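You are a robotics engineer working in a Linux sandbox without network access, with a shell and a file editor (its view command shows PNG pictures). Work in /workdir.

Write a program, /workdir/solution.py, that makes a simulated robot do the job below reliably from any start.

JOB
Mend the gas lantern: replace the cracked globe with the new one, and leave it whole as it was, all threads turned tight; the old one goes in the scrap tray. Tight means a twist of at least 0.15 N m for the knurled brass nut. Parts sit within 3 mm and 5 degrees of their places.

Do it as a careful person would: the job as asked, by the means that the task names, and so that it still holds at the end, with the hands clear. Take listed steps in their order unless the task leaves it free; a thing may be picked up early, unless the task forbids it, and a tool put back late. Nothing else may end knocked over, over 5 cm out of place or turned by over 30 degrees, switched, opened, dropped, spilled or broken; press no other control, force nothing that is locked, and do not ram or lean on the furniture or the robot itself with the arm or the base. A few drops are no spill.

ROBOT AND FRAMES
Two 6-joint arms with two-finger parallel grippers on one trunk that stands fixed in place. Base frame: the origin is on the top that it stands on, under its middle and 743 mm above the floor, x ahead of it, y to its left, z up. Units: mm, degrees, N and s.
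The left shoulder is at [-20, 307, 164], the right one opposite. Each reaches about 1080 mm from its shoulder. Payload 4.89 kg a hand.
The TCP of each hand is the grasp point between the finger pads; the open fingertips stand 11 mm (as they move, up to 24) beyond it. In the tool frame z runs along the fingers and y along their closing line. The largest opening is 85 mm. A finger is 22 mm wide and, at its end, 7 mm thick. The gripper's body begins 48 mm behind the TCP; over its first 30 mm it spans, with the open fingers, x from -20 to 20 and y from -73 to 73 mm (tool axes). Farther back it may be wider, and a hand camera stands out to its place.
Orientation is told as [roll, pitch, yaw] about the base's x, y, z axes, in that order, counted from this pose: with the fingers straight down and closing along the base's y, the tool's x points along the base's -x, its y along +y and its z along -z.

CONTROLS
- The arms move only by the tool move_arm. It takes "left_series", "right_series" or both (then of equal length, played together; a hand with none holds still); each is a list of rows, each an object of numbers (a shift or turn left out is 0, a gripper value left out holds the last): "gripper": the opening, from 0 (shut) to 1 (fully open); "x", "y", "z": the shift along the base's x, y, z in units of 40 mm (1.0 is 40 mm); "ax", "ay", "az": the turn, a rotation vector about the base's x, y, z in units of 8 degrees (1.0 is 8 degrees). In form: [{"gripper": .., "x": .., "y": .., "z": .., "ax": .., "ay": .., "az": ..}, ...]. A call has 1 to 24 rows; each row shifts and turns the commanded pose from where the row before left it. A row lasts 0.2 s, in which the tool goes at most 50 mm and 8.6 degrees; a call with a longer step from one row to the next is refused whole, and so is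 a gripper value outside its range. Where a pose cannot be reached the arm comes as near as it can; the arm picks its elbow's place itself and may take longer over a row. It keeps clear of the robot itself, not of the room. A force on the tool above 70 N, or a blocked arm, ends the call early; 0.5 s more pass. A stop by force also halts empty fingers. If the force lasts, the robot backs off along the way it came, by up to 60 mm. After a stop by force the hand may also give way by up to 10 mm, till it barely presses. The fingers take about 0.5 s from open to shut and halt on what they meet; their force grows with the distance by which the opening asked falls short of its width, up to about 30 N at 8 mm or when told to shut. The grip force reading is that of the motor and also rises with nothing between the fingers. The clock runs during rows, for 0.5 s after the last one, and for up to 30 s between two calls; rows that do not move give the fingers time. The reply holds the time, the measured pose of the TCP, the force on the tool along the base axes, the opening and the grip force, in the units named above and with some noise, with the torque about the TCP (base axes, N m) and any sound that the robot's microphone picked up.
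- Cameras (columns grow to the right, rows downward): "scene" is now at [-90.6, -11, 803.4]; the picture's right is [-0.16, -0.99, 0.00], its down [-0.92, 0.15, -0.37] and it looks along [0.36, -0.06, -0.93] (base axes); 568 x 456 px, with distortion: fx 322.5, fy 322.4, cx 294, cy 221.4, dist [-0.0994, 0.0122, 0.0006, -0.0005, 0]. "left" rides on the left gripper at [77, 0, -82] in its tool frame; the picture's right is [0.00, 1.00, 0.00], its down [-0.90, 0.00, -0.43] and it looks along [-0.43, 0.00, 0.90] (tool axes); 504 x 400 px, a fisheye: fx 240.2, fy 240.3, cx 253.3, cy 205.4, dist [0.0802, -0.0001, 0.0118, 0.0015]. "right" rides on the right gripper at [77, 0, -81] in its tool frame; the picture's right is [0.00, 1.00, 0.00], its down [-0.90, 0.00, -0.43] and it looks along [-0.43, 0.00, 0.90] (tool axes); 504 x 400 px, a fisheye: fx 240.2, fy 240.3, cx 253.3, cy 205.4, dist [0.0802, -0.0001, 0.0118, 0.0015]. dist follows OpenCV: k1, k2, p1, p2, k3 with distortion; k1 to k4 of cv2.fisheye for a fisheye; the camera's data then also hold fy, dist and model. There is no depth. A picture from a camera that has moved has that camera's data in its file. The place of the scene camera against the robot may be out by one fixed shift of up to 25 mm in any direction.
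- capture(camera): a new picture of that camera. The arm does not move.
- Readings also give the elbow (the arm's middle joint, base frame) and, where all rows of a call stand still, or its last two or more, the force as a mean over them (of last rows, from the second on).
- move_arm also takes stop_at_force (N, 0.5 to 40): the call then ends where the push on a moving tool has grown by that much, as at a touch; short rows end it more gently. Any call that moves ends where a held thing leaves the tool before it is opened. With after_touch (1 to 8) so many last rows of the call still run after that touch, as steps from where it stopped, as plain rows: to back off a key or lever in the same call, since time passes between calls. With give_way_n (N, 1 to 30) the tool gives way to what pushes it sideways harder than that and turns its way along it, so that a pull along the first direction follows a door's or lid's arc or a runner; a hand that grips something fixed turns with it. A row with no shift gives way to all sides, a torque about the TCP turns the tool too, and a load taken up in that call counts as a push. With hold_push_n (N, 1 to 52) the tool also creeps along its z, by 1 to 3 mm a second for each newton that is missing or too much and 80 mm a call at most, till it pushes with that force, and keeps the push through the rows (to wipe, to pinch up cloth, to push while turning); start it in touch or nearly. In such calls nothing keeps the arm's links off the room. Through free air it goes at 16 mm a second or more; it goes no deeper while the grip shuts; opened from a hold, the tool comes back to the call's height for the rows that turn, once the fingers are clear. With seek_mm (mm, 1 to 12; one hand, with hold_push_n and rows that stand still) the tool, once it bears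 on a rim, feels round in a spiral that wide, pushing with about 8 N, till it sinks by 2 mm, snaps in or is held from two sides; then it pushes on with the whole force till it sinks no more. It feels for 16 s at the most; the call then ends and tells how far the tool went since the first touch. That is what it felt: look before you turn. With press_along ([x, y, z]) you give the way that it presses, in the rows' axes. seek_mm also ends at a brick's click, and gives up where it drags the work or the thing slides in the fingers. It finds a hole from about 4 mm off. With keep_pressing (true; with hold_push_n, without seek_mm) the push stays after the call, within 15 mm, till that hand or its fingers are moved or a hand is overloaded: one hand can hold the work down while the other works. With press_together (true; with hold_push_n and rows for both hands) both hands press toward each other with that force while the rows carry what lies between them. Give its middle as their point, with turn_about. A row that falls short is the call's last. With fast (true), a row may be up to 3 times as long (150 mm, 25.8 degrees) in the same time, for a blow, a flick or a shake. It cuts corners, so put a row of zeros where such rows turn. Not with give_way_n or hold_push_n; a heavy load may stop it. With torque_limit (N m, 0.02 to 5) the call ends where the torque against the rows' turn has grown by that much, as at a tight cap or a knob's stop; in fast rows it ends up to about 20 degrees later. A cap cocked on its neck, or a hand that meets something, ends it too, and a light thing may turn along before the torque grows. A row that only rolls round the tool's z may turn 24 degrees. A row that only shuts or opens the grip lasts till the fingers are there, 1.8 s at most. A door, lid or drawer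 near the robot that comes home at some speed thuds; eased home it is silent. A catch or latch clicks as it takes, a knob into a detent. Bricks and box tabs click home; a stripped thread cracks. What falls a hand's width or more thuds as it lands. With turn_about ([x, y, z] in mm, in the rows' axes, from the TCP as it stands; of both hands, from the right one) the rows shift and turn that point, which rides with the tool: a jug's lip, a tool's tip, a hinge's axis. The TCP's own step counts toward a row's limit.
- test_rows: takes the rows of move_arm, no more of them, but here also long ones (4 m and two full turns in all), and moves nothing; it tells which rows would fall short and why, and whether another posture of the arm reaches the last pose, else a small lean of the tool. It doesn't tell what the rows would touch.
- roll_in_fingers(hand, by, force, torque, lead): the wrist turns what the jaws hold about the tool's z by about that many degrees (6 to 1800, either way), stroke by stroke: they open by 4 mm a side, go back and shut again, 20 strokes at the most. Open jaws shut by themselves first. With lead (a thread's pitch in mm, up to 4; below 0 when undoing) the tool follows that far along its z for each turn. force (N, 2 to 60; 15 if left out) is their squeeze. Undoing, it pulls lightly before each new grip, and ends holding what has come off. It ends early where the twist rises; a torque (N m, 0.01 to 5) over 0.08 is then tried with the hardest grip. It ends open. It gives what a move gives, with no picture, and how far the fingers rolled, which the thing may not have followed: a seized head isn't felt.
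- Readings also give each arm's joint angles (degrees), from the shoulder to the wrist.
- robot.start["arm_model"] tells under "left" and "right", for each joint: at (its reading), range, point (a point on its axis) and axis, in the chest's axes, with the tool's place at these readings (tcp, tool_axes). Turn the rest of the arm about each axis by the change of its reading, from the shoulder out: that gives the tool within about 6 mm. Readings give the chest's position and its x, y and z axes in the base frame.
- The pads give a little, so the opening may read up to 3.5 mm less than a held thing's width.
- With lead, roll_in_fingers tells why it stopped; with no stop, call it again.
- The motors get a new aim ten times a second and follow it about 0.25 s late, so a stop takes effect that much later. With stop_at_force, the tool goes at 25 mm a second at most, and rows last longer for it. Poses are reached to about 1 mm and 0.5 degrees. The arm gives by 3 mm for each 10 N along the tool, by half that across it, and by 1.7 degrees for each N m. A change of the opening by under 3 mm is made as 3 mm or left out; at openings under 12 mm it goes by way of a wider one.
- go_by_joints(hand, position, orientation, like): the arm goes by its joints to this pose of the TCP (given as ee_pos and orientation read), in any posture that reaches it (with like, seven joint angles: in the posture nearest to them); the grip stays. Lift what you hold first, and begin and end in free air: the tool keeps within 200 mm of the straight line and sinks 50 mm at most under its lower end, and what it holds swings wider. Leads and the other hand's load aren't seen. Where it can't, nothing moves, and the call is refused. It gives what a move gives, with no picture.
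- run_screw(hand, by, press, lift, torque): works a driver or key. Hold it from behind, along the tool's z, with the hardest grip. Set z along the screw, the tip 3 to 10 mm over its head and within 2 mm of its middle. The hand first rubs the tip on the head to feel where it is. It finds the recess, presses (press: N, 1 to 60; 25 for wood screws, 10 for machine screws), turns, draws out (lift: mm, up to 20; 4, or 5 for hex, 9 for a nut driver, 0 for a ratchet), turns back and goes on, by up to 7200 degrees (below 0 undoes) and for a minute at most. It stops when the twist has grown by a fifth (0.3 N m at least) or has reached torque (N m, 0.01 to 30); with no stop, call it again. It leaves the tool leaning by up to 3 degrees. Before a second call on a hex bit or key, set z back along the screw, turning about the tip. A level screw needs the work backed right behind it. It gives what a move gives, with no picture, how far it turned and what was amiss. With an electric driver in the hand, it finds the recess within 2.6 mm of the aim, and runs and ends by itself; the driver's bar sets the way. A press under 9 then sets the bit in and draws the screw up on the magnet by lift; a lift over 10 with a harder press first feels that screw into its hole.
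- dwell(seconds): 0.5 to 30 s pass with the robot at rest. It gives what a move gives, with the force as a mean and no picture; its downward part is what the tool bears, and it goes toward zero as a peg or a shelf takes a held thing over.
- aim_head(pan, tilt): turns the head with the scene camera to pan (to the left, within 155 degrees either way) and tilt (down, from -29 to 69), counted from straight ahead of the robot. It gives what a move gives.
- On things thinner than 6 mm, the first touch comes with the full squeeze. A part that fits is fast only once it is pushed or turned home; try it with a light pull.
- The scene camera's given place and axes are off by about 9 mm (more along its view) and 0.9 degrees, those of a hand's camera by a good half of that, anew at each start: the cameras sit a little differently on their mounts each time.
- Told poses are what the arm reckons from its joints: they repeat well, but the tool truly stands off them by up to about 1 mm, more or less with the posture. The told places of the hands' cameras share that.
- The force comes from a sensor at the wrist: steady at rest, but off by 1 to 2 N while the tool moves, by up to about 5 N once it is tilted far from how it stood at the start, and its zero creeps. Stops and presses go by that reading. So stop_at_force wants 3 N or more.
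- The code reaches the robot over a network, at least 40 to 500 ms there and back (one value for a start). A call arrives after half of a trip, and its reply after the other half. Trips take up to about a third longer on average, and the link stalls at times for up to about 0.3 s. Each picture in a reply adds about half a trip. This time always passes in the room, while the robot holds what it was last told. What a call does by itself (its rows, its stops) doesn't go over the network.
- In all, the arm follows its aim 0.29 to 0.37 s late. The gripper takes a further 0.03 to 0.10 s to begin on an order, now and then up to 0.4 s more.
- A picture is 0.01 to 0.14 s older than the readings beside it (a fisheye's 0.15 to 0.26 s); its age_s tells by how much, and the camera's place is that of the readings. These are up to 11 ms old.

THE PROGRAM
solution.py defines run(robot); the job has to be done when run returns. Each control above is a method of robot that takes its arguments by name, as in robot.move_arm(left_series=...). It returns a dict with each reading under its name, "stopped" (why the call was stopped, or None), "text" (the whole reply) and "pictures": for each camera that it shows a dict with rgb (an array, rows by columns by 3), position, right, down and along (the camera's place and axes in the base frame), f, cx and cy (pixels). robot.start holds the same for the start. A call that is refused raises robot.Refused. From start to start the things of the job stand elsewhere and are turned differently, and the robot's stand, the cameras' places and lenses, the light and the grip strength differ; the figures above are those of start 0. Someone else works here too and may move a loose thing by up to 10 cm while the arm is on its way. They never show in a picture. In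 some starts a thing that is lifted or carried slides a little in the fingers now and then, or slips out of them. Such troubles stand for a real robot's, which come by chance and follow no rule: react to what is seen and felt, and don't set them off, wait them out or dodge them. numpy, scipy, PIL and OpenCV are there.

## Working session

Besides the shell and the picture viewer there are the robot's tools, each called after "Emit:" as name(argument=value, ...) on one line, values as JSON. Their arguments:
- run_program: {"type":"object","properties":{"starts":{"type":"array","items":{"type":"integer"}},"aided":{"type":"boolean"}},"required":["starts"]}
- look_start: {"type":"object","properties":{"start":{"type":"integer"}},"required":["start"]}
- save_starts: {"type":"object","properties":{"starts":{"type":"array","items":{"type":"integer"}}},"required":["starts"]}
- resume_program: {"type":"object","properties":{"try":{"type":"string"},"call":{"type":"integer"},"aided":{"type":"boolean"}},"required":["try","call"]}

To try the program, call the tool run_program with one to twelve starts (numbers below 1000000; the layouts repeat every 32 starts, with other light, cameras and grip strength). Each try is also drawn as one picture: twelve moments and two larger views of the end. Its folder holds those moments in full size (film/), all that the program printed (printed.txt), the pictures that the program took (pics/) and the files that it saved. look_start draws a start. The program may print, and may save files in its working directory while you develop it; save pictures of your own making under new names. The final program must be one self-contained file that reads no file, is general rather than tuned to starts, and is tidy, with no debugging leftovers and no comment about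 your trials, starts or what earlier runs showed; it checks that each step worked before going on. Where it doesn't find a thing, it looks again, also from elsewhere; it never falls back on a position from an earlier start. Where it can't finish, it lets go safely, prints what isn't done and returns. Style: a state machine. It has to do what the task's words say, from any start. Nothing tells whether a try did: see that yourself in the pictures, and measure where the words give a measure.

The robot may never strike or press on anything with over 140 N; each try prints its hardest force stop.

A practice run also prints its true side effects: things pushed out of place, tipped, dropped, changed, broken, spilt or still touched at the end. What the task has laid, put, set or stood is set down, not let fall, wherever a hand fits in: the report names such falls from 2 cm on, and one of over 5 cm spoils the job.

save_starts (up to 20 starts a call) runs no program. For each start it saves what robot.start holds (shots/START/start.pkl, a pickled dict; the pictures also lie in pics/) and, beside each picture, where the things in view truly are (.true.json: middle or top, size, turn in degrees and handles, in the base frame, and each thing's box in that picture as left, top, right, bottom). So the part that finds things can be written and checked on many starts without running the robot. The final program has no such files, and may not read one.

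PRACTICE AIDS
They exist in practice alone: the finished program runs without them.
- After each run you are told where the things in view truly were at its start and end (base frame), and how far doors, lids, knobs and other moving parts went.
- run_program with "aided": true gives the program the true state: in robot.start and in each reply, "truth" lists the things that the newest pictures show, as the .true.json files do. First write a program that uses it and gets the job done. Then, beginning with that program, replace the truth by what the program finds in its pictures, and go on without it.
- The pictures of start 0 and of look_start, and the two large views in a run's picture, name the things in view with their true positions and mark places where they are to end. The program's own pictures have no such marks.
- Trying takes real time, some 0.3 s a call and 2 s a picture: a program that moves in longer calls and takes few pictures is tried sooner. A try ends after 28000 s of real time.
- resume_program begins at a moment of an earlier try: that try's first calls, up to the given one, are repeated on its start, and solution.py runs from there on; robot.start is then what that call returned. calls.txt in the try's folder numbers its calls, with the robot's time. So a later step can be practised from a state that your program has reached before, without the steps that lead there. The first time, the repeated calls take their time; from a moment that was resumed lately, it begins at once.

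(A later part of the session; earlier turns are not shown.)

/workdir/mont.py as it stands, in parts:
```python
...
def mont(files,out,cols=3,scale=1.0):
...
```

Emit:
run_program(starts=[209,211], aided=true)

```text
start 209: the program ran to its end; ended at 608 s after 347 calls; force stops 0; side effects: none; picture: runs/027_start209/film.png
truly, at the start (base frame, mm): gas lantern tank middle [155.0, -52.0, 101.0], turned 25.0 degrees; new globe middle [243.0, -275.0, 35.0], turned 44.0 degrees; lantern hood middle [155.0, -52.0, 175.0], turned 25.0 degrees; knurled brass nut middle [155.0, -52.0, 205.0], turned 25.0 degrees; cracked globe middle [155.0, -52.0, 127.0], turned 25.0 degrees; lantern scrap top [204.0, 289.0, -2.0], turned 61.0 degrees
truly, at the end (base frame, mm): gas lantern tank middle [154.0, -51.0, 101.0], turned 30.0 degrees; new globe middle [154.0, -52.0, 127.0], turned 108.0 degrees; lantern hood middle [154.0, -51.0, 175.0], turned 28.0 degrees; knurled brass nut middle [154.0, -51.0, 205.0], turned 158.0 degrees; cracked globe middle [203.0, 286.0, 33.0], turned 69.0 degrees; lantern scrap top [204.0, 289.0, -2.0], turned 61.0 degrees; scrap tray middle [204.0, 289.0, 8.0], turned 61.0 degrees
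The nut took 0.24 N m and is 0.1 mm from its first height.
The lantern is mended and the cracked globe is in the scrap tray.
r0 r0 r0 r0 r0 r0 608s

start 211: the program ran to its end; ended at 678 s after 350 calls; force stops 0; side effects: none; picture: runs/027_start211/film.png
truly, at the start (base frame, mm): gas lantern tank middle [179.0, 11.0, 104.0], turned 117.0 degrees; new globe middle [286.0, -293.0, 37.0], turned -13.0 degrees; lantern hood middle [179.0, 11.0, 177.0], turned 117.0 degrees; knurled brass nut middle [179.0, 11.0, 207.0], turned 117.0 degrees; cracked globe middle [179.0, 11.0, 129.0], turned 117.0 degrees; lantern scrap top [169.0, 219.0, 0.0], turned 73.0 degrees
truly, at the end (base frame, mm): gas lantern tank middle [179.0, 10.0, 104.0], turned 117.0 degrees; new globe middle [179.0, 9.0, 129.0], turned 60.0 degrees; lantern hood middle [178.0, 10.0, 177.0], turned 114.0 degrees; knurled brass nut middle [179.0, 10.0, 207.0], turned 106.0 degrees; cracked globe middle [167.0, 218.0, 35.0], turned -180.0 degrees; lantern scrap top [169.0, 219.0, 0.0], turned 73.0 degrees; scrap tray middle [169.0, 219.0, 10.0], turned 73.0 degrees
The nut took 0.23 N m and is 0.4 mm from its first height.
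The lantern is mended and the cracked globe is in the scrap tray.
r0 r0 r0 r0 r0 r0 677s
```

```bash
cd /workdir && ./build && cmp solution.py old/solution_run026.py; ls runs/026_start209/pics | grep png | tr '\n' ' '; echo; awk '$1>=270 && $1<=400' runs/026_start209/calls.txt | awk '{printf "%s:%s:%s ", $1,$2,substr($4,1,3)}'; echo; cat dev/mont.py 2>/dev/null || cat mont.py; cat runs/026_start209/pics/060_right.json
```

```text
1996 solution.py
000_left.png 000_right.png 000_scene.png 002_left.png 007_left.png 011_left.png 016_left.png 020_right.png 025_right.png 029_right.png 034_right.png 043_right.png 047_right.png 052_right.png 057_right.png 061_right.png 066_right.png 079_right.png 084_right.png 145_right.png 149_right.png 154_right.png 161_right.png 167_right.png 171_right.png 176_right.png 180_right.png 184_right.png 192_right.png 197_right.png 203_right.png 207_right.png 211_right.png 216_right.png 223_right.png 229_right.png 233_right.png 237_right.png 241_right.png 246_right.png 254_right.png 260_right.png 264_right.png 268_right.png 272_right.png 277_right.png 284_right.png 292_right.png 296_right.png 300_right.png 304_right.png 309_right.png 314_right.png 318_right.png 322_right.png 328_right.png 334_right.png 338_right.png 342_right.png 355_right.png 359_right.png 363_right.png 367_right.png 375_left.png 379_left.png 383_left.png 387_left.png 391_left.png 395_left.png 401_left.png 405_left.png 409_left.png 413_left.png 423_left.png 428_left.png 432_left.png 436_left.png 441_left.png 447_left.png 451_left.png 455_left.png 459_left.png 464_left.png 468_left.png 475_left.png 480_left.png 484_left.png 536_left.png 540_left.png 544_left.png 
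270:457.6:tes 271:460.8:mov 272:461.9:dwe 273:462.1:cap 274:464.6:mov 275:467.6:mov 276:468.8:mov 277:469.9:dwe 278:470.1:cap 279:472.2:mov 280:473.4:mov 281:474.5:dwe 282:474.7:cap 283:476.8:mov 284:477.9:mov 285:479.1:dwe 286:479.2:cap 287:480.5:dwe 288:481.9:mov 289:482.1:tes 290:483.4:mov 291:484.6:dwe 292:484.7:cap 293:487.3:mov 294:490.0:mov 295:491.2:mov 296:492.4:dwe 297:492.5:cap 298:494.6:mov 299:495.9:mov 300:497.0:dwe 301:497.1:cap 302:499.3:mov 303:500.4:mov 304:501.6:dwe 305:501.7:cap 306:503.0:dwe 307:504.4:mov 308:505.0:tes 309:507.9:mov 310:509.1:dwe 311:510.6:mov 312:511.5:mov 313:512.6:mov 314:512.9:tes 315:515.2:mov 316:516.4:dwe 317:516.5:cap 318:518.8:tes 319:522.3:mov 320:523.5:dwe 321:523.6:cap 322:524.0:tes 323:527.8:mov 324:528.9:dwe 325:529.0:cap 326:529.5:tes 327:532.2:mov 328:533.3:dwe 329:533.5:cap 330:539.9:mov 331:540.6:tes 332:544.6:mov 333:544.7:tes 334:547.3:mov 335:548.5:dwe 336:548.6:cap 337:548.9:tes 338:551.0:mov 339:552.1:dwe 340:552.3:cap 341:552.6:tes 342:554.5:mov 343:555.6:dwe 344:555.8:cap 345:556.0:tes 346:557.4:mov 347:558.5:dwe 348:558.6:cap 349:558.9:tes 350:561.1:mov 351:562.2:dwe 352:562.3:cap 353:562.6:tes 354:564.8:mov 355:565.9:dwe 356:566.0:cap 357:572.0:mov 358:572.3:tes 359:574.8:mov 360:576.0:dwe 361:576.1:cap 362:577.5:mov 363:581.1:mov 364:582.2:dwe 365:582.3:cap 366:583.8:mov 367:585.1:mov 368:586.3:dwe 369:586.4:cap 370:588.8:mov 371:590.1:mov 372:591.2:dwe 373:591.4:cap 374:591.8:tes 375:594.3:mov 376:595.5:dwe 377:597.0:mov 378:597.9:mov 379:599.1:mov 380:599.4:tes 381:601.5:mov 382:602.6:dwe 383:602.8:cap 384:605.2:tes 385:607.5:mov 386:608.6:dwe 387:608.7:cap 388:609.3:tes 389:612.0:mov 390:613.2:dwe 391:613.3:cap 392:614.0:tes 393:616.3:mov 394:617.5:dwe 395:617.6:cap 396:630.1:mov 397:630.3:tes 398:633.4:mov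 399:634.5:dwe 400:634.6:cap 
import sys,cv2,numpy as np
def mont(files,out,cols=3,scale=1.0):
    ims=[cv2.imread(f) if isinstance(f,str) else f for f in files]
    ims=[cv2.resize(i,None,fx=scale,fy=scale,interpolation=cv2.INTER_CUBIC if scale>1 else cv2.INTER_AREA) for i in ims]
    h=max(i.shape[0] for i in ims); w=max(i.shape[1] for i in ims)
    rows=(len(ims)+cols-1)//cols
    M=np.zeros((rows*h,cols*w,3),np.uint8)
    for k,i in enumerate(ims):
        M[(k//cols)*h:(k//cols)*h+i.shape[0],(k%cols)*w:(k%cols)*w+i.shape[1]]=i
    cv2.imwrite(out,M)
if __name__=='__main__':
    mont(sys.argv[4:],sys.argv[1],int(sys.argv[2]),float(sys.argv[3]))cat: runs/026_start209/pics/060_right.json: No such file or directory
```

```bash
cd /workdir && cat > dev/pm.py <<'E'
import sys,glob,cv2,numpy as np
sys.path.insert(0,'/workdir/dev'); sys.path.insert(0,'/workdir')
from mont import mont
run=sys.argv[1]; a,b=int(sys.argv[2]),int(sys.argv[3]); crop=len(sys.argv)<5 or sys.argv[4]!='full'
caps=[int(l.split()[0]) for l in open(f'/workdir/runs/{run}/calls.txt') if 'capture' in l]
pics=[p for p in sorted(glob.glob(f'/workdir/runs/{run}/pics/*.png')) if '/000_' not in p]
ims=[]
for c,p in zip(caps,pics):
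    if a<=c<=b:
        im=cv2.imread(p)
        if crop: im=cv2.resize(im[150:350,155:355],None,fx=1.6,fy=1.6,interpolation=cv2.INTER_CUBIC)
        else: im=cv2.resize(im,None,fx=.65,fy=.65,interpolation=cv2.INTER_AREA)
        cv2.putText(im,str(c),(4,18),0,.6,(0,255,255),2); ims.append(im); print(c,p.split('/')[-1],end='; ')
mont(ims,'/workdir/tmp/m1.png',4)
E
python dev/pm.py 026_start209 245 320
```

```text
250 284_right.png; 257 292_right.png; 261 296_right.png; 265 300_right.png; 269 304_right.png; 273 309_right.png; 278 314_right.png; 282 318_right.png; 286 322_right.png; 292 328_right.png; 297 334_right.png; 301 338_right.png; 305 342_right.png; 317 355_right.png; 
```

View /workdir/tmp/m1.png

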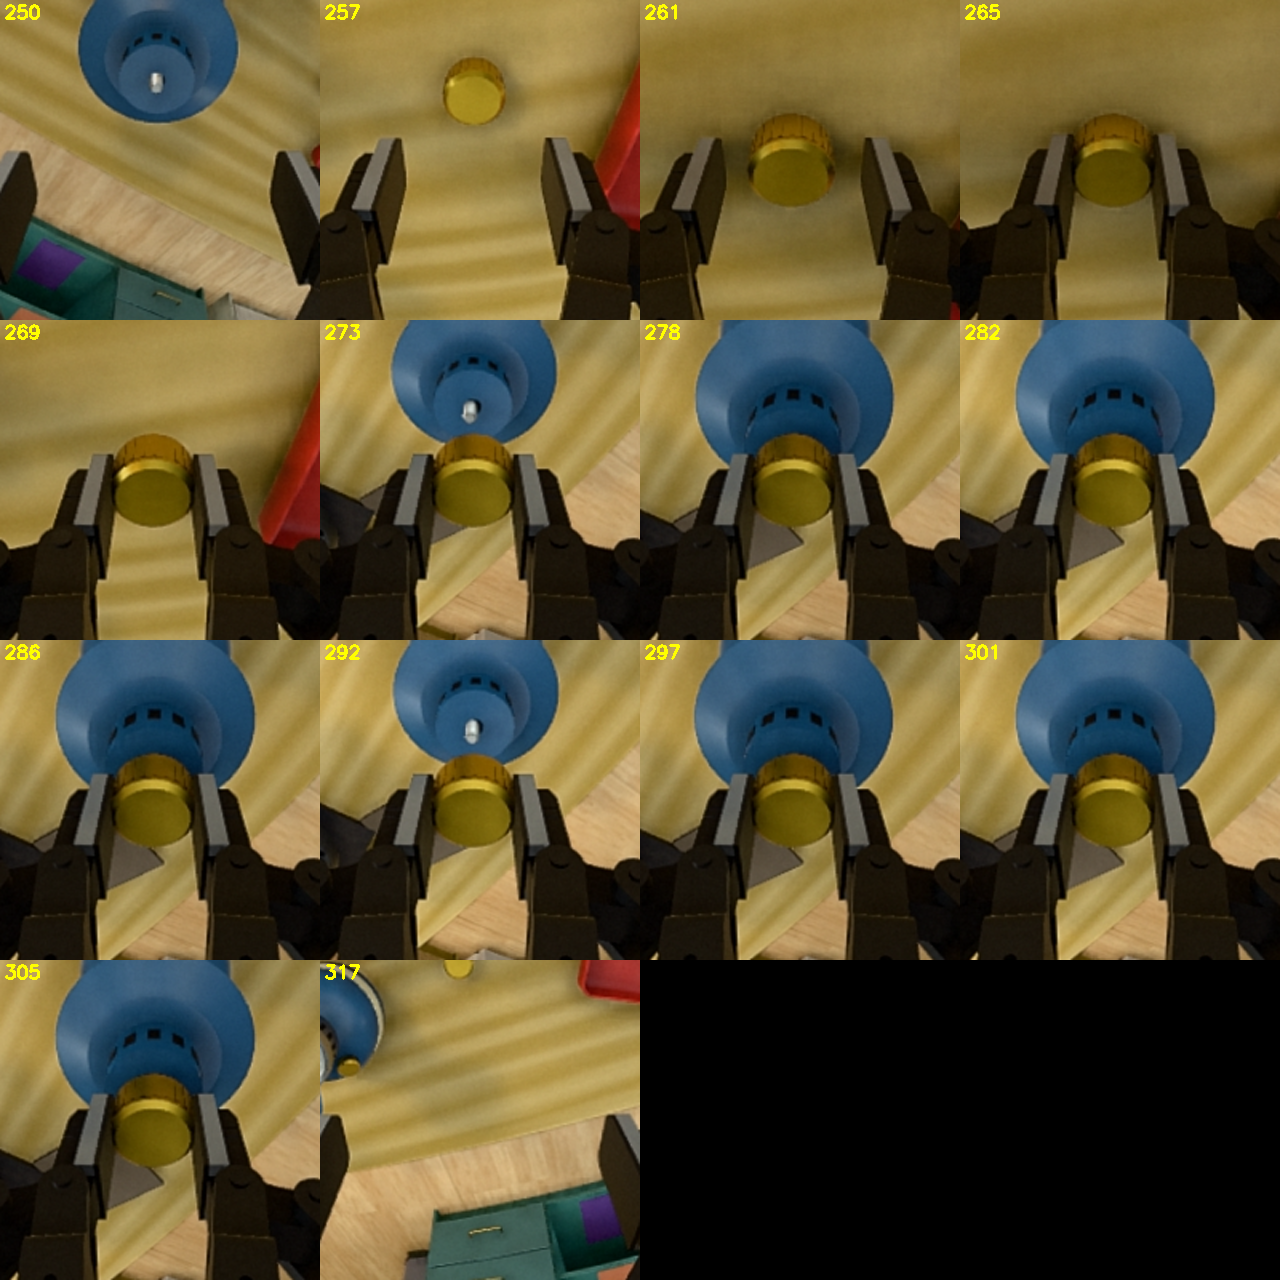

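```bash
cd /workdir && cat > solution.py <<'E'
def run(robot):
    def show(r):
        for t in r.get('truth') or []:
            if any(k in t['name'] for k in ('nut','hood','tank')): print(t['name'], t.get('centre'), t.get('tilt'))
        for h in ('left','right'): print(h,*[r.get(h+'_'+k) for k in ('ee_pos','orientation','wrist_force','torque','gripper_width')])
    show(robot.start)
    for h in ('right',):
        r=robot.capture(camera=h); show(r)
E
```

```text
(no output)
```

Emit:
resume_program(try="026_start209", call=285, aided=true)

```text
start 209: the program ran to its end; ended at 479 s after 1 calls; force stops 0; side effects: lantern nut is still touched; picture: runs/028_start209/film.png
truly, at the start (base frame, mm): gas lantern tank middle [155.0, -52.0, 101.0], turned 25.0 degrees; new globe middle [243.0, -275.0, 35.0], turned 44.0 degrees; lantern hood middle [155.0, -52.0, 175.0], turned 25.0 degrees; knurled brass nut middle [155.0, -52.0, 205.0], turned 25.0 degrees; cracked globe middle [155.0, -52.0, 127.0], turned 25.0 degrees; lantern scrap top [204.0, 289.0, -2.0], turned 61.0 degrees
truly, at the end (base frame, mm): gas lantern tank middle [155.0, -52.0, 101.0], turned 26.0 degrees; new globe middle [155.0, -52.0, 127.0], turned 10.0 degrees; lantern hood middle [156.0, -52.0, 175.0], turned 28.0 degrees; knurled brass nut middle [155.0, -51.0, 216.0], turned 131.0 degrees; cracked globe middle [202.0, 291.0, 33.0], turned 115.0 degrees; lantern scrap top [204.0, 289.0, -2.0], turned 61.0 degrees; spare globe board middle [209.0, -294.0, -3.0], turned 63.0 degrees; lantern leaflet middle [-206.0, 60.0, 126.0], turned 94.0 degrees; scrap tray middle [204.0, 289.0, 8.0], turned 61.0 degrees
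gas lantern tank [155.0, -52.0, 101.0] 0
lantern hood [156.0, -52.0, 175.0] 0
knurled brass nut [155.0, -51.0, 216.0] 1
left [31.8, 202.0, 560.1] [0.1, 0.1, 156.3] [0.6, -0.8, 0.0] [0.11, 0.07, -0.02] 85.3
right [155.8, -51.9, 234.4] [-0.2, -0.3, -61.5] [-0.1, -0.5, 0.2] [-0.07, 0.02, 0.0] 27.5
gas lantern tank [155.0, -52.0, 101.0] 0
lantern hood [156.0, -52.0, 175.0] 0
knurled brass nut [155.0, -51.0, 216.0] 1
left None None None None None
right None None None None None
```

```bash
cd /workdir && ./build && cat src/d_vision.py src/e_things.py
```

```text
1996 solution.py


# ------------------------------------------------------------------- vision

def ramp(value, low, high):
    return np.clip((value - low) / (high - low), 0, 1)


def fingertip_depth(opening):
    return 24.6 - 13.6 * (opening / FULL_OPENING) ** 2


def gripper_boxes(position, axes, opening):
    """Boxes (middle, axes, half sizes) round the fingers and the palm."""
    tip, inner = fingertip_depth(opening), opening / 2
    spans = [(11, inner, inner + 8, tip - 20, tip), (11, inner, inner + 14, tip - 40, tip - 20),
             (14, inner, inner + 30, tip - 60, tip - 40), (19, inner / 2 + 8, inner + 32, -78, tip - 50),
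             (14, 0, 45, -78, -50)]
    return [(position + axes @ [0, side * (y0 + y1) / 2, (z0 + z1) / 2], axes,
             np.array([x, (y1 - y0) / 2, (z1 - z0) / 2]))
            for x, y0, y1, z0, z1 in spans for side in (1, -1)]


class View:
    """A picture of a hand's fisheye camera. mount is the hand's correction of the camera's pose."""

    COARSE = 2

    def __init__(self, picture, mount):
        self.mount = mount
        self.told_place = np.array(picture["position"], float)
        self.told_axes = np.column_stack([picture[key] for key in ("right", "down", "along")])
        self.focal = np.array([picture["f"], picture["fy"]])
        self.centre = np.array([picture["cx"], picture["cy"]])
        self.distortion = np.r_[np.array(picture["dist"])[::-1], 1.0]
        self.raw = picture["rgb"]
        self.grain = self._grain()
        self.colours = self._colours()
        rows, columns = np.mgrid[:self.raw.shape[0]:self.COARSE, :self.raw.shape[1]:self.COARSE]
        self.own_rays = self._own_rays(np.stack([columns, rows], axis=-1)).astype(np.float32)
        self.free_depth = np.where(self.own_rays[..., 2] > 0.48, 1e4, 0).astype(np.float32)

    @property
    def rgb(self):
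        return cv2.GaussianBlur(self.raw.astype(np.float32), (0, 0), 0.7)

    @property
    def slopes(self):
        return [cv2.Scharr(self.rgb, -1, dx, 1 - dx, scale=1 / 32) for dx in (1, 0)]

    def _grain(self):
        """The edges' direction at each pixel as a doubled angle, near 1 long at a clear edge."""
        dx, dy = self.slopes
        xx, yy, xy = (cv2.GaussianBlur(dot(a, b), (0, 0), 1.1) for a, b in ((dx, dx), (dy, dy), (dx, dy)))
        return np.dstack([xx - yy, 2 * xy]) / (xx + yy + 30)[..., None]

    def _colours(self):
        """Maps from 0 to 1 of the colours that matter, some of them judged against the table's wood."""
        red, green, blue = np.moveaxis(np.log(self.rgb + 8), -1, 0)
        tints = np.dstack([red - green, green - blue, np.maximum(red, green)])
        desk = self.sample(tints, self.project(grid(range(-100, 500, 15), range(-400, 400, 15), [0])))
        warm = (desk[:, 0] + desk[:, 1] > 0.25) & (desk[:, 0] < 0.6)
        redder, yellower, lighter = np.moveaxis(tints - np.median(desk[warm | ~warm.any()], axis=0), -1, 0)
        return {"blue": ramp(green - red, 0.05, 0.25) * ramp(blue - green, 0, 0.12),
                "red": ramp(red - green, 0.55, 0.85),
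                "brass": ramp(yellower, 0.08, 0.3) * ramp(red - green, 0.8, 0.6),
                "pale": (ramp(redder + yellower, -0.03, -0.18) * ramp(blue - red, 0.4, 0.2)
                         * ramp(lighter, -1.0, -0.6)),
                "wood": ramp(np.hypot(redder, yellower), 0.3, 0.15) * ramp(lighter, -0.7, -0.4),
                "shade": cv2.GaussianBlur(self.rgb[..., 0], (0, 0), 2.0)}

    def _bend(self, angle):
        return angle * np.polyval(self.distortion, angle ** 2)

    def _own_rays(self, pixels):
        flat = (pixels - self.centre) / self.focal
        angles = np.linspace(0, 1.5, 300)
        angle = np.interp(np.linalg.norm(flat, axis=-1, keepdims=True), self._bend(angles), angles)
        return np.concatenate([unit(flat) * np.sin(angle), np.cos(angle)], axis=-1)

    @property
    def place(self):
        return self.told_place + self.told_axes @ self.mount[:3]

    @property
    def axes(self):
        return self.told_axes @ turn(self.mount[3:])

    def project(self, points):
        own = (points - self.place) @ self.axes
        aside = np.hypot(own[..., 0], own[..., 1]) + 1e-9
        scale = self._bend(np.minimum(np.arctan2(aside, own[..., 2]), 1.5)) / aside
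        return self.centre + self.focal * own[..., :2] * scale[..., None]

    def normals(self, points, ahead):
        """Pixels of points on a curve and the curve's normals there; ahead lies a little farther along."""
        pixels = self.project(points)
        return pixels, unit(self.project(ahead) - pixels)[..., ::-1] * [1, -1]

    @staticmethod
    def sample(image, pixels, mode=cv2.INTER_LINEAR):
        flat = pixels.reshape(-1, 2).astype(np.float32)
        table = np.resize(flat, (len(flat) // 1024 + 1, 1024, 2))
        values = cv2.remap(image, table, None, mode).reshape(table.shape[0] * 1024, -1)
        return values[:len(flat)].reshape(pixels.shape[:-1] + image.shape[2:])

    def shows(self, points, pixels=None):
        pixels = self.project(points) if pixels is None else pixels
        free = self.sample(self.free_depth, pixels / self.COARSE, cv2.INTER_NEAREST)
        return free > np.linalg.norm(points - self.place, axis=-1)

    def hide_box(self, middle, axes, half):
        """Mark what lies behind this box as not shown."""
        rays = (self.own_rays @ (self.axes.T @ axes) + 1e-9).astype(np.float32)
        centre, spread = ((middle - self.place) @ axes).astype(np.float32) / rays, np.abs(np.float32(half) / rays)
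        near = np.maximum.reduce(np.moveaxis(centre - spread, -1, 0).copy())
        far = np.minimum.reduce(np.moveaxis(centre + spread, -1, 0).copy())
        np.minimum(self.free_depth, near, out=self.free_depth, where=(near < far) & (near > 0))

    def hide_capsule(self, a, b, radius):
        middle, way = np.add(a, b) / 2, np.subtract(b, a)
        aside = unit(np.cross(way, middle - self.place))
        self.hide_box(middle, np.column_stack([unit(way), aside, np.cross(unit(way), aside)]),
                      np.array([np.linalg.norm(way) / 2 + 0.8 * radius, radius, 0.7 * radius]))

    def behind(self, things, boxes=()):
        """A copy of the view in which what lies behind these round things and boxes is not shown."""
        view = copy.copy(self)
        free = view.free_depth = self.free_depth.copy()
        for box in boxes:
            view.hide_box(*box)
        for thing in things:
            rings = [to_base(thing.pose, ring(radius + 2, height, 24)) for radius, height in thing.shape.profile]
            for band in map(np.vstack, zip(rings, rings[1:])):
                outline = cv2.convexHull(np.int32(self.project(band) / self.COARSE + 0.5))
                depth = float(np.linalg.norm(band - self.place, axis=1).min())
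                np.minimum(free, cv2.fillConvexPoly(free.copy(), outline, depth), out=free)
        return view


def eyes_of(view, poses):
    """The camera's place in the frame of each pose."""
    return np.einsum("nij,ni->nj", frame_of(poses), view.place - poses[:, :3])


class Shape:
    """How a thing looks: patches of its colour, and an outline that subclasses give."""

    def __init__(self, colour, patches):
        self.colour, self.patches = colour, patches

    def hides(self, points, eyes):
        return np.zeros((len(eyes), points.shape[1]), bool)

    def project_patches(self, view, poses):
        points = to_base(poses, self.patches)
        pixels = view.project(points)
        return pixels, view.shows(points, pixels) & ~self.hides(self.patches[None], eyes_of(view, poses))

    def face_match(self, views, poses):
        """For each pose, how well the thing's face has its colour (0 to 1)."""
        total, count = 0.0, 0.1 * len(self.patches)
        for view in views:
            pixels, shown = self.project_patches(view, poses)
            total = total + dot(view.sample(view.colours[self.colour], pixels), shown)
            count = count + shown.sum(axis=1)
        return total / count

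    def edge_match(self, views, poses):
        """For each pose, how well the pictures' edges run along the thing's outline (up to 1)."""
        total, count = 0.0, 1e-6
        for view in views:
            own, tangents, real = self.outline(eyes_of(view, poses), spacing=3.0)
            points = to_base(poses, own)
            pixels, normals = view.normals(points, to_base(poses, own + 0.1 * tangents))
            nx, ny = np.moveaxis(normals, -1, 0)
            grain = view.sample(view.grain, pixels)
            shown = real & view.shows(points, pixels)
            total = total + dot(grain[..., 0] * (nx * nx - ny * ny) + grain[..., 1] * 2 * nx * ny, shown)
            count = count + shown.sum(axis=1) + 0.2 * real.sum(axis=1) / len(views)
        return total / count

    def match(self, views, poses):
        return self.edge_match(views, poses) * (0.4 + 0.6 * self.face_match(views, poses))


class Round(Shape):
    """A thing turned about its axis.

    profile: corners (radius, height, 1 where it shows as a line) from foot to top.
    painted: rings (radius, height) on which it has its colour.
    glass: seen from above its top, its lines show on the far side too.
    """

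    def __init__(self, colour, profile, painted, glass=False):
        super().__init__(colour, np.vstack([ring(radius, height) for radius, height in painted]))
        self.profile, self.marked = np.array(profile, float)[:, :2], np.array(profile)[:, 2] > 0
        self.radius, self.height = self.profile.max(axis=0)
        self.glass = glass

    def outline(self, eyes, spacing):
        """Edge points in the thing's frame, their tangents, and which of them each eye sees."""
        away, facing = np.hypot(eyes[:, :1], eyes[:, 1:2]) + 1e-6, bearing(eyes)[:, None]
        clear = self.glass & (eyes[:, 2:] > 0.7 * away)
        slants = np.vstack([[1, 0], np.diff(self.profile, axis=0), [-1, 0]])
        points, tangents, real = [], [], []
        for (radius, height), marked, below, above in zip(self.profile, self.marked, slants, slants[1:]):
            angles = np.linspace(0, 360, int(8 + 12 * np.sqrt(radius) / spacing), endpoint=False)
            sight = away * np.cos(np.radians(angles)) - radius, eyes[:, 2:] - height
            lower, upper = (dh * sight[0] - dr * sight[1] > 0 for dr, dh in (below, above))
            points.append(radius * compass(facing + angles) + height * UP)
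            tangents.append(compass(facing + angles + 90))
            real.append(lower | upper | clear if marked else lower ^ upper)
            dr, dh = above
            if 4 < dh < 75 and dr <= 0.1 * dh:
                graze = (radius + dr / dh * sight[1]) / away
                count = int(1 + 3 * np.sqrt(dh) / spacing)
                share = np.tile((np.arange(count) + 0.5) / count, 2)[:, None]
                outward = compass(facing + np.degrees(np.arccos(np.clip(graze, -1, 1))) * np.repeat([1, -1], count))
                points.append((radius + share * dr) * outward + (height + share * dh) * UP)
                tangents.append(unit(dr * outward + dh * UP))
                real.append(np.repeat(np.abs(graze) < 0.8, 2 * count, axis=1))
        points = np.hstack(points)
        return points, np.hstack(tangents), np.hstack(real) & (clear | ~self.hides(points, eyes))

    def hides(self, points, eyes):
        """Which points lie behind the thing, as seen from the eyes."""
        sight = eyes[:, None] - points + 1e-9
        hidden = np.zeros(sight.shape[:2], bool)
        for radius, height in self.profile:
            rise = height - points[..., 2]
            share = rise / sight[..., 2]
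            crossing = np.hypot(*(points[..., i] + share * sight[..., i] for i in (0, 1)))
            hidden |= (np.abs(rise) > 0.1) & (share > 0) & (crossing < radius - 0.15)
        return hidden

    def middle(self, poses):
        return poses[..., :3] + self.height / 2 * axis_of(poses)

    def span(self, poses):
        """The z of the thing's lowest and of its highest point."""
        axes = axis_of(poses)[..., None, :]
        centres = poses[..., 2:3] + self.profile[:, 1] * axes[..., 2]
        slants = self.profile[:, 0] * np.hypot(axes[..., 0], axes[..., 1])
        return (centres - slants).min(axis=-1), (centres + slants).max(axis=-1)

    def resting(self, places, tilt, directions):
        """Poses in which the thing rests on these places, with its top tilted toward these directions."""
        poses = upright(places, directions)
        poses[..., 3:5] = tilt * compass(poses[..., 5] + 90)[..., :2]
        poses[..., :2] -= (self.middle(poses) - places)[..., :2]
        poses[..., 2] += places[..., 2] - self.span(poses)[0]
        return poses


class Capped(Round):
    """A round thing with a hole in its foot only: a dark spot on its top speaks against a pose."""

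    def match(self, views, poses):
        spots, holes = to_base(poses, np.vstack([ring(1.8, self.height), ring(8, self.height)])), []
        for view in views:
            inner, outer = view.sample(view.colours["shade"], view.project(spots)).reshape(-1, 2, 8).min(axis=2).T
            shown = view.shows(spots).all(axis=1) & (unit(eyes_of(view, poses) - self.height * UP)[:, 2] > 0.25)
            holes.append(shown * ramp((inner + 1) / (outer + 1), 0.9, 0.7))
        return super().match(views, poses) * (1 - 0.3 * np.max(holes, axis=0))


class Flat(Shape):
    """A rectangle, given by its corners; shares places patches on it."""

    def __init__(self, colour, corners, shares):
        self.corners = np.array(corners, float)
        self.sides = self.corners[[1, 3]] - self.corners[0]
        self.front = unit(np.cross(*self.sides))
        super().__init__(colour, self.corners[0] + shares @ self.sides)

    def box(self, pose):
        """The rectangle in this pose as a thin box: middle, axes, half sizes."""
        axes = frame_of(pose) @ np.column_stack([*unit(self.sides), self.front])
        return to_base(pose, self.corners).mean(axis=0), axes, np.r_[np.linalg.norm(self.sides, axis=1) / 2 + 3, 1]

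    def outline(self, eyes, spacing):
        sides = np.roll(self.corners, -1, axis=0) - self.corners
        shares = np.linspace(0.1, 0.9, int(36 / spacing))[:, None, None]
        points = (self.corners + shares * sides).reshape(1, -1, 3)
        return points, unit(sides + 0 * shares).reshape(1, -1, 3), np.ones((len(eyes), points.shape[1]), bool)


class Print(Flat):
    """A printed sheet, known by where it has ink and where bare paper."""

    def __init__(self, corners, size, ink, paper):
        super().__init__("pale", corners, np.vstack([ink, paper]) / size)
        self.pattern = np.r_[np.zeros(len(ink)), np.ones(len(paper))]

    def hides(self, points, eyes):
        return np.repeat(unit(eyes - self.corners.mean(axis=0)) @ self.front[:, None] < 0.2, points.shape[1], axis=1)

    def face_match(self, views, poses):
        total, count = 0.0, 0.6
        for view in views:
            pixels, shown = self.project_patches(view, poses)
            share, paper = shown / (shown.sum(axis=1, keepdims=True) + 1e-6), shown * self.pattern
            seen, printed = (shown * (values - dot(values, share)[:, None])
                             for values in (view.sample(view.colours["shade"], pixels), self.pattern))
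            likeness = dot(seen, unit(printed)) / np.sqrt(dot(seen, seen) + 100 * shown.sum(axis=1) + 1)
            paleness = dot(view.sample(view.colours[self.colour], pixels), paper) / (paper.sum(axis=1) + 1)
            weight = dot(printed, printed) / (len(self.pattern) * self.pattern.var())
            total, count = total + weight * likeness * (0.4 + 0.6 * paleness), count + weight
        return total / count

    def match(self, views, poses):
        return self.face_match(views, poses) + 0.3 * self.edge_match(views, poses)


def find_edges(view, shape, pose, reach):
    """Outline points (in the thing's frame) with the nearest clear edge to each, within reach pixels."""
    own, tangents, real = (part[0] for part in shape.outline(eyes_of(view, pose[None]), spacing=1.0))
    shown = real & view.shows(to_base(pose, own))
    own, tangents = own[shown], tangents[shown]
    pixels, normals = view.normals(to_base(pose, own), to_base(pose, own + 0.1 * tangents))
    along = normals[:, ::-1] * [-1, 1]
    steps = np.arange(-reach - 0.5, reach + 0.6, 0.5)
    probes = (pixels[:, None] + steps[:, None] * normals[:, None]
              + np.array([-1.2, 0, 1.2])[:, None, None, None] * along[:, None])
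    slope = np.stack([view.sample(image, probes, cv2.INTER_CUBIC).mean(axis=0) for image in view.slopes], axis=-1)
    strength, skew = (np.linalg.norm(dot(slope, way[:, None, None]), axis=-1) for way in (normals, along))
    before, here, after = strength[:, :-2], strength[:, 1:-1], strength[:, 2:]
    clarity = here / (here + 6) * ((here > before) & (here >= after) & (here > 2.5 * skew[:, 1:-1] + 1.5))
    best = np.arange(len(own)), np.argmax(clarity * np.exp(-0.5 * (steps[1:-1] / reach) ** 2), axis=1)
    offset = steps[1:-1] + 0.25 * (after - before) / np.maximum(2 * here - before - after, 1e-6)
    return own, pixels + np.clip(offset[best], -reach, reach)[:, None] * normals, normals, clarity[best]


def refine(views, shape, guess, spread, mount_spread=None, reaches=(4, 3, 2, 2, 1.5, 1.5)):
    """Fit a pose to the edges in the views; spread says how far off the guess may be.

    With mount_spread, the mount that the views share is fitted too.
    """
    mount = views[0].mount
    spread = np.r_[spread, [] if mount_spread is None else mount_spread]
    prior = np.r_[guess, np.zeros(6)][:len(spread)]
    values = np.r_[guess, mount][:len(spread)]

    def misses(values):
        mount[:len(values) - 6] = values[6:]
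        return np.concatenate([dot(view.project(to_base(values[:6], own)) - pixels, normals)
                               for view, (own, pixels, normals, _) in zip(views, edges)])

    for reach in reaches:
        edges = [find_edges(view, shape, values[:6], reach) for view in views]
        clarity = np.concatenate([found[3] for found in edges])
        slopes = np.column_stack([misses(values + step) - misses(values) for step in 0.01 * np.eye(len(values))]) * 100
        for _ in range(4):
            miss = misses(values)
            weighted = slopes.T * clarity / (1 + (3 * miss / reach) ** 2)
            values = values - np.linalg.solve(weighted @ slopes + np.diag(spread ** -2.0),
                                              weighted @ miss + (values - prior) / spread ** 2)
    return values[:6]


def best_of(poses, rate, views, count):
    scores = np.concatenate([rate(views, batch) for batch in np.array_split(poses, 1 + len(poses) // 500)])
    return poses[np.argsort(-scores)[:count]]


def best_fit(fits):
    return max(fits, key=lambda fit: fit[1])


def search(views, shape, poses, play, spread):
    """The pose that fits best, near one of these, and its score.

    play: how far the truth may lie from the nearest of the poses.
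    spread: how far the last fit to the edges may move it.
    """
    poses = best_of(poses, shape.face_match, views, 4000)
    scatter = np.random.default_rng(0).uniform(-1, 1, (4, 20, 16, 6))
    scatter[:, :, 0] = 0
    for offsets, scale in zip(scatter, (1, 0.7, 0.45, 0.25)):
        poses = best_of(poses, shape.match, views, 20)
        poses = (poses[:, None] + scale * offsets[:len(poses)] * play).reshape(-1, 6)
    pose = best_of(poses, shape.match, views, 1)[0]
    if spread is not None:
        pose = refine(views, shape, pose, spread)
    return pose, shape.match(views, pose[None])[0]


# ------------------------------------------------------- things of the job

GLOBE_SEAT, HOOD_SEAT, NUT_TIGHT, NUT_LOOSE, ROD_TOP = 98.0, 160.0, 202.0, 208.0, 214.0
THREAD_PITCH, MOST_TURNING = 1.0, 11 * 360.0
RUNNING_TORQUE, TIGHT_TORQUE = 0.12, 0.21
TRAY_WIDTH, TRAY_HEIGHT, TRAY_FLOOR, BOARD = 138.0, 28.0, 4.0, 6.0

NUT_PROFILE = [(14.2, 1.2, 0), (14.3, 12, 0), (13.8, 15.6, 1), (11.85, 18.1, 1)]
HOOD_PROFILE = [(47.3, 1, 0), (47.5, 3.1, 0), (29.7, 16.2, 1), (19.5, 22.4, 0), (18.7, 42, 1), (3.9, 42, 1)]
GLOBE_PROFILE = [(25.7, 0.5, 1), (29, 0.5, 0), (28.9, 59.5, 1), (28.8, 70, 1), (25.7, 70, 1)]
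TANK_PROFILE = [(58, 0.5, 0), (58.3, 11, 1), (58.3, 28, 1), (58, 38, 0), (50, 53, 0), (28, 62, 0),
                (34, 98, 0), (34.2, 105, 1), (31, 105, 1)]
ROD_TIP = [(3, 212.8, 0), (2, 214, 1)]

NUT = Capped("brass", [(3.2, 0, 1), (13.2, 0, 0)] + NUT_PROFILE, [(1.5, 18.1), (9, 18.1), (14.5, 8), (9, 0)])
HOOD = Round("blue", [(29.5, 0, 1), (46.5, 0, 0)] + HOOD_PROFILE, [(42, 8), (25, 20), (12, 42), (38, 0)])
GLOBE = Round("pale", GLOBE_PROFILE, [(27.3, 70), (29, 50), (29, 20)], glass=True)
TRAY = Flat("red", [(-70, -70, 23), (70, -70, 23), (70, 70, 23), (-70, 70, 23)],
            grid(np.linspace(0.06, 0.94, 5), np.linspace(0.06, 0.94, 5)))
LEAFLET = Print([(-210, -96, 0), (210, -96, 0), (210, 53, 264), (-210, 53, 264)], (420, 300),
                ink=[(317, 63), (377, 63), (332, 37), (362, 37), (332, 89), (362, 89), (198, 38), (222, 38),
                     (211, 100), (66, 163), (86, 163), (345, 221), (75, 77), (50, 285), (110, 285), (170, 285)],
                paper=np.vstack([grid((25, 140, 270), (25, 80, 160, 215)), grid((250, 320, 390), [287]),
                                 grid((110, 305, 395), (175, 205))]))


def lifted(profile, rise):
    return [(radius, height + rise, marked) for radius, height, marked in profile]


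def lantern_shape(with_hood, nut_height):
    """The lantern at a stage of the work; nut_height is None while the nut is off."""
    painted = [(55, 45), (45, 56), (42, HOOD_SEAT + 8), (25, HOOD_SEAT + 20)]
    if not with_hood:
        return Round("blue", TANK_PROFILE + [(3, 105, 0), (3, 158, 0)] + ROD_TIP, painted[:2])
    hooded = TANK_PROFILE + lifted(HOOD_PROFILE, HOOD_SEAT)
    if nut_height is None:
        return Round("blue", hooded + [(3, NUT_TIGHT, 0)] + ROD_TIP, painted)
    return Round("blue", hooded[:-1] + lifted(NUT_PROFILE, max(nut_height, NUT_TIGHT)), painted)
```

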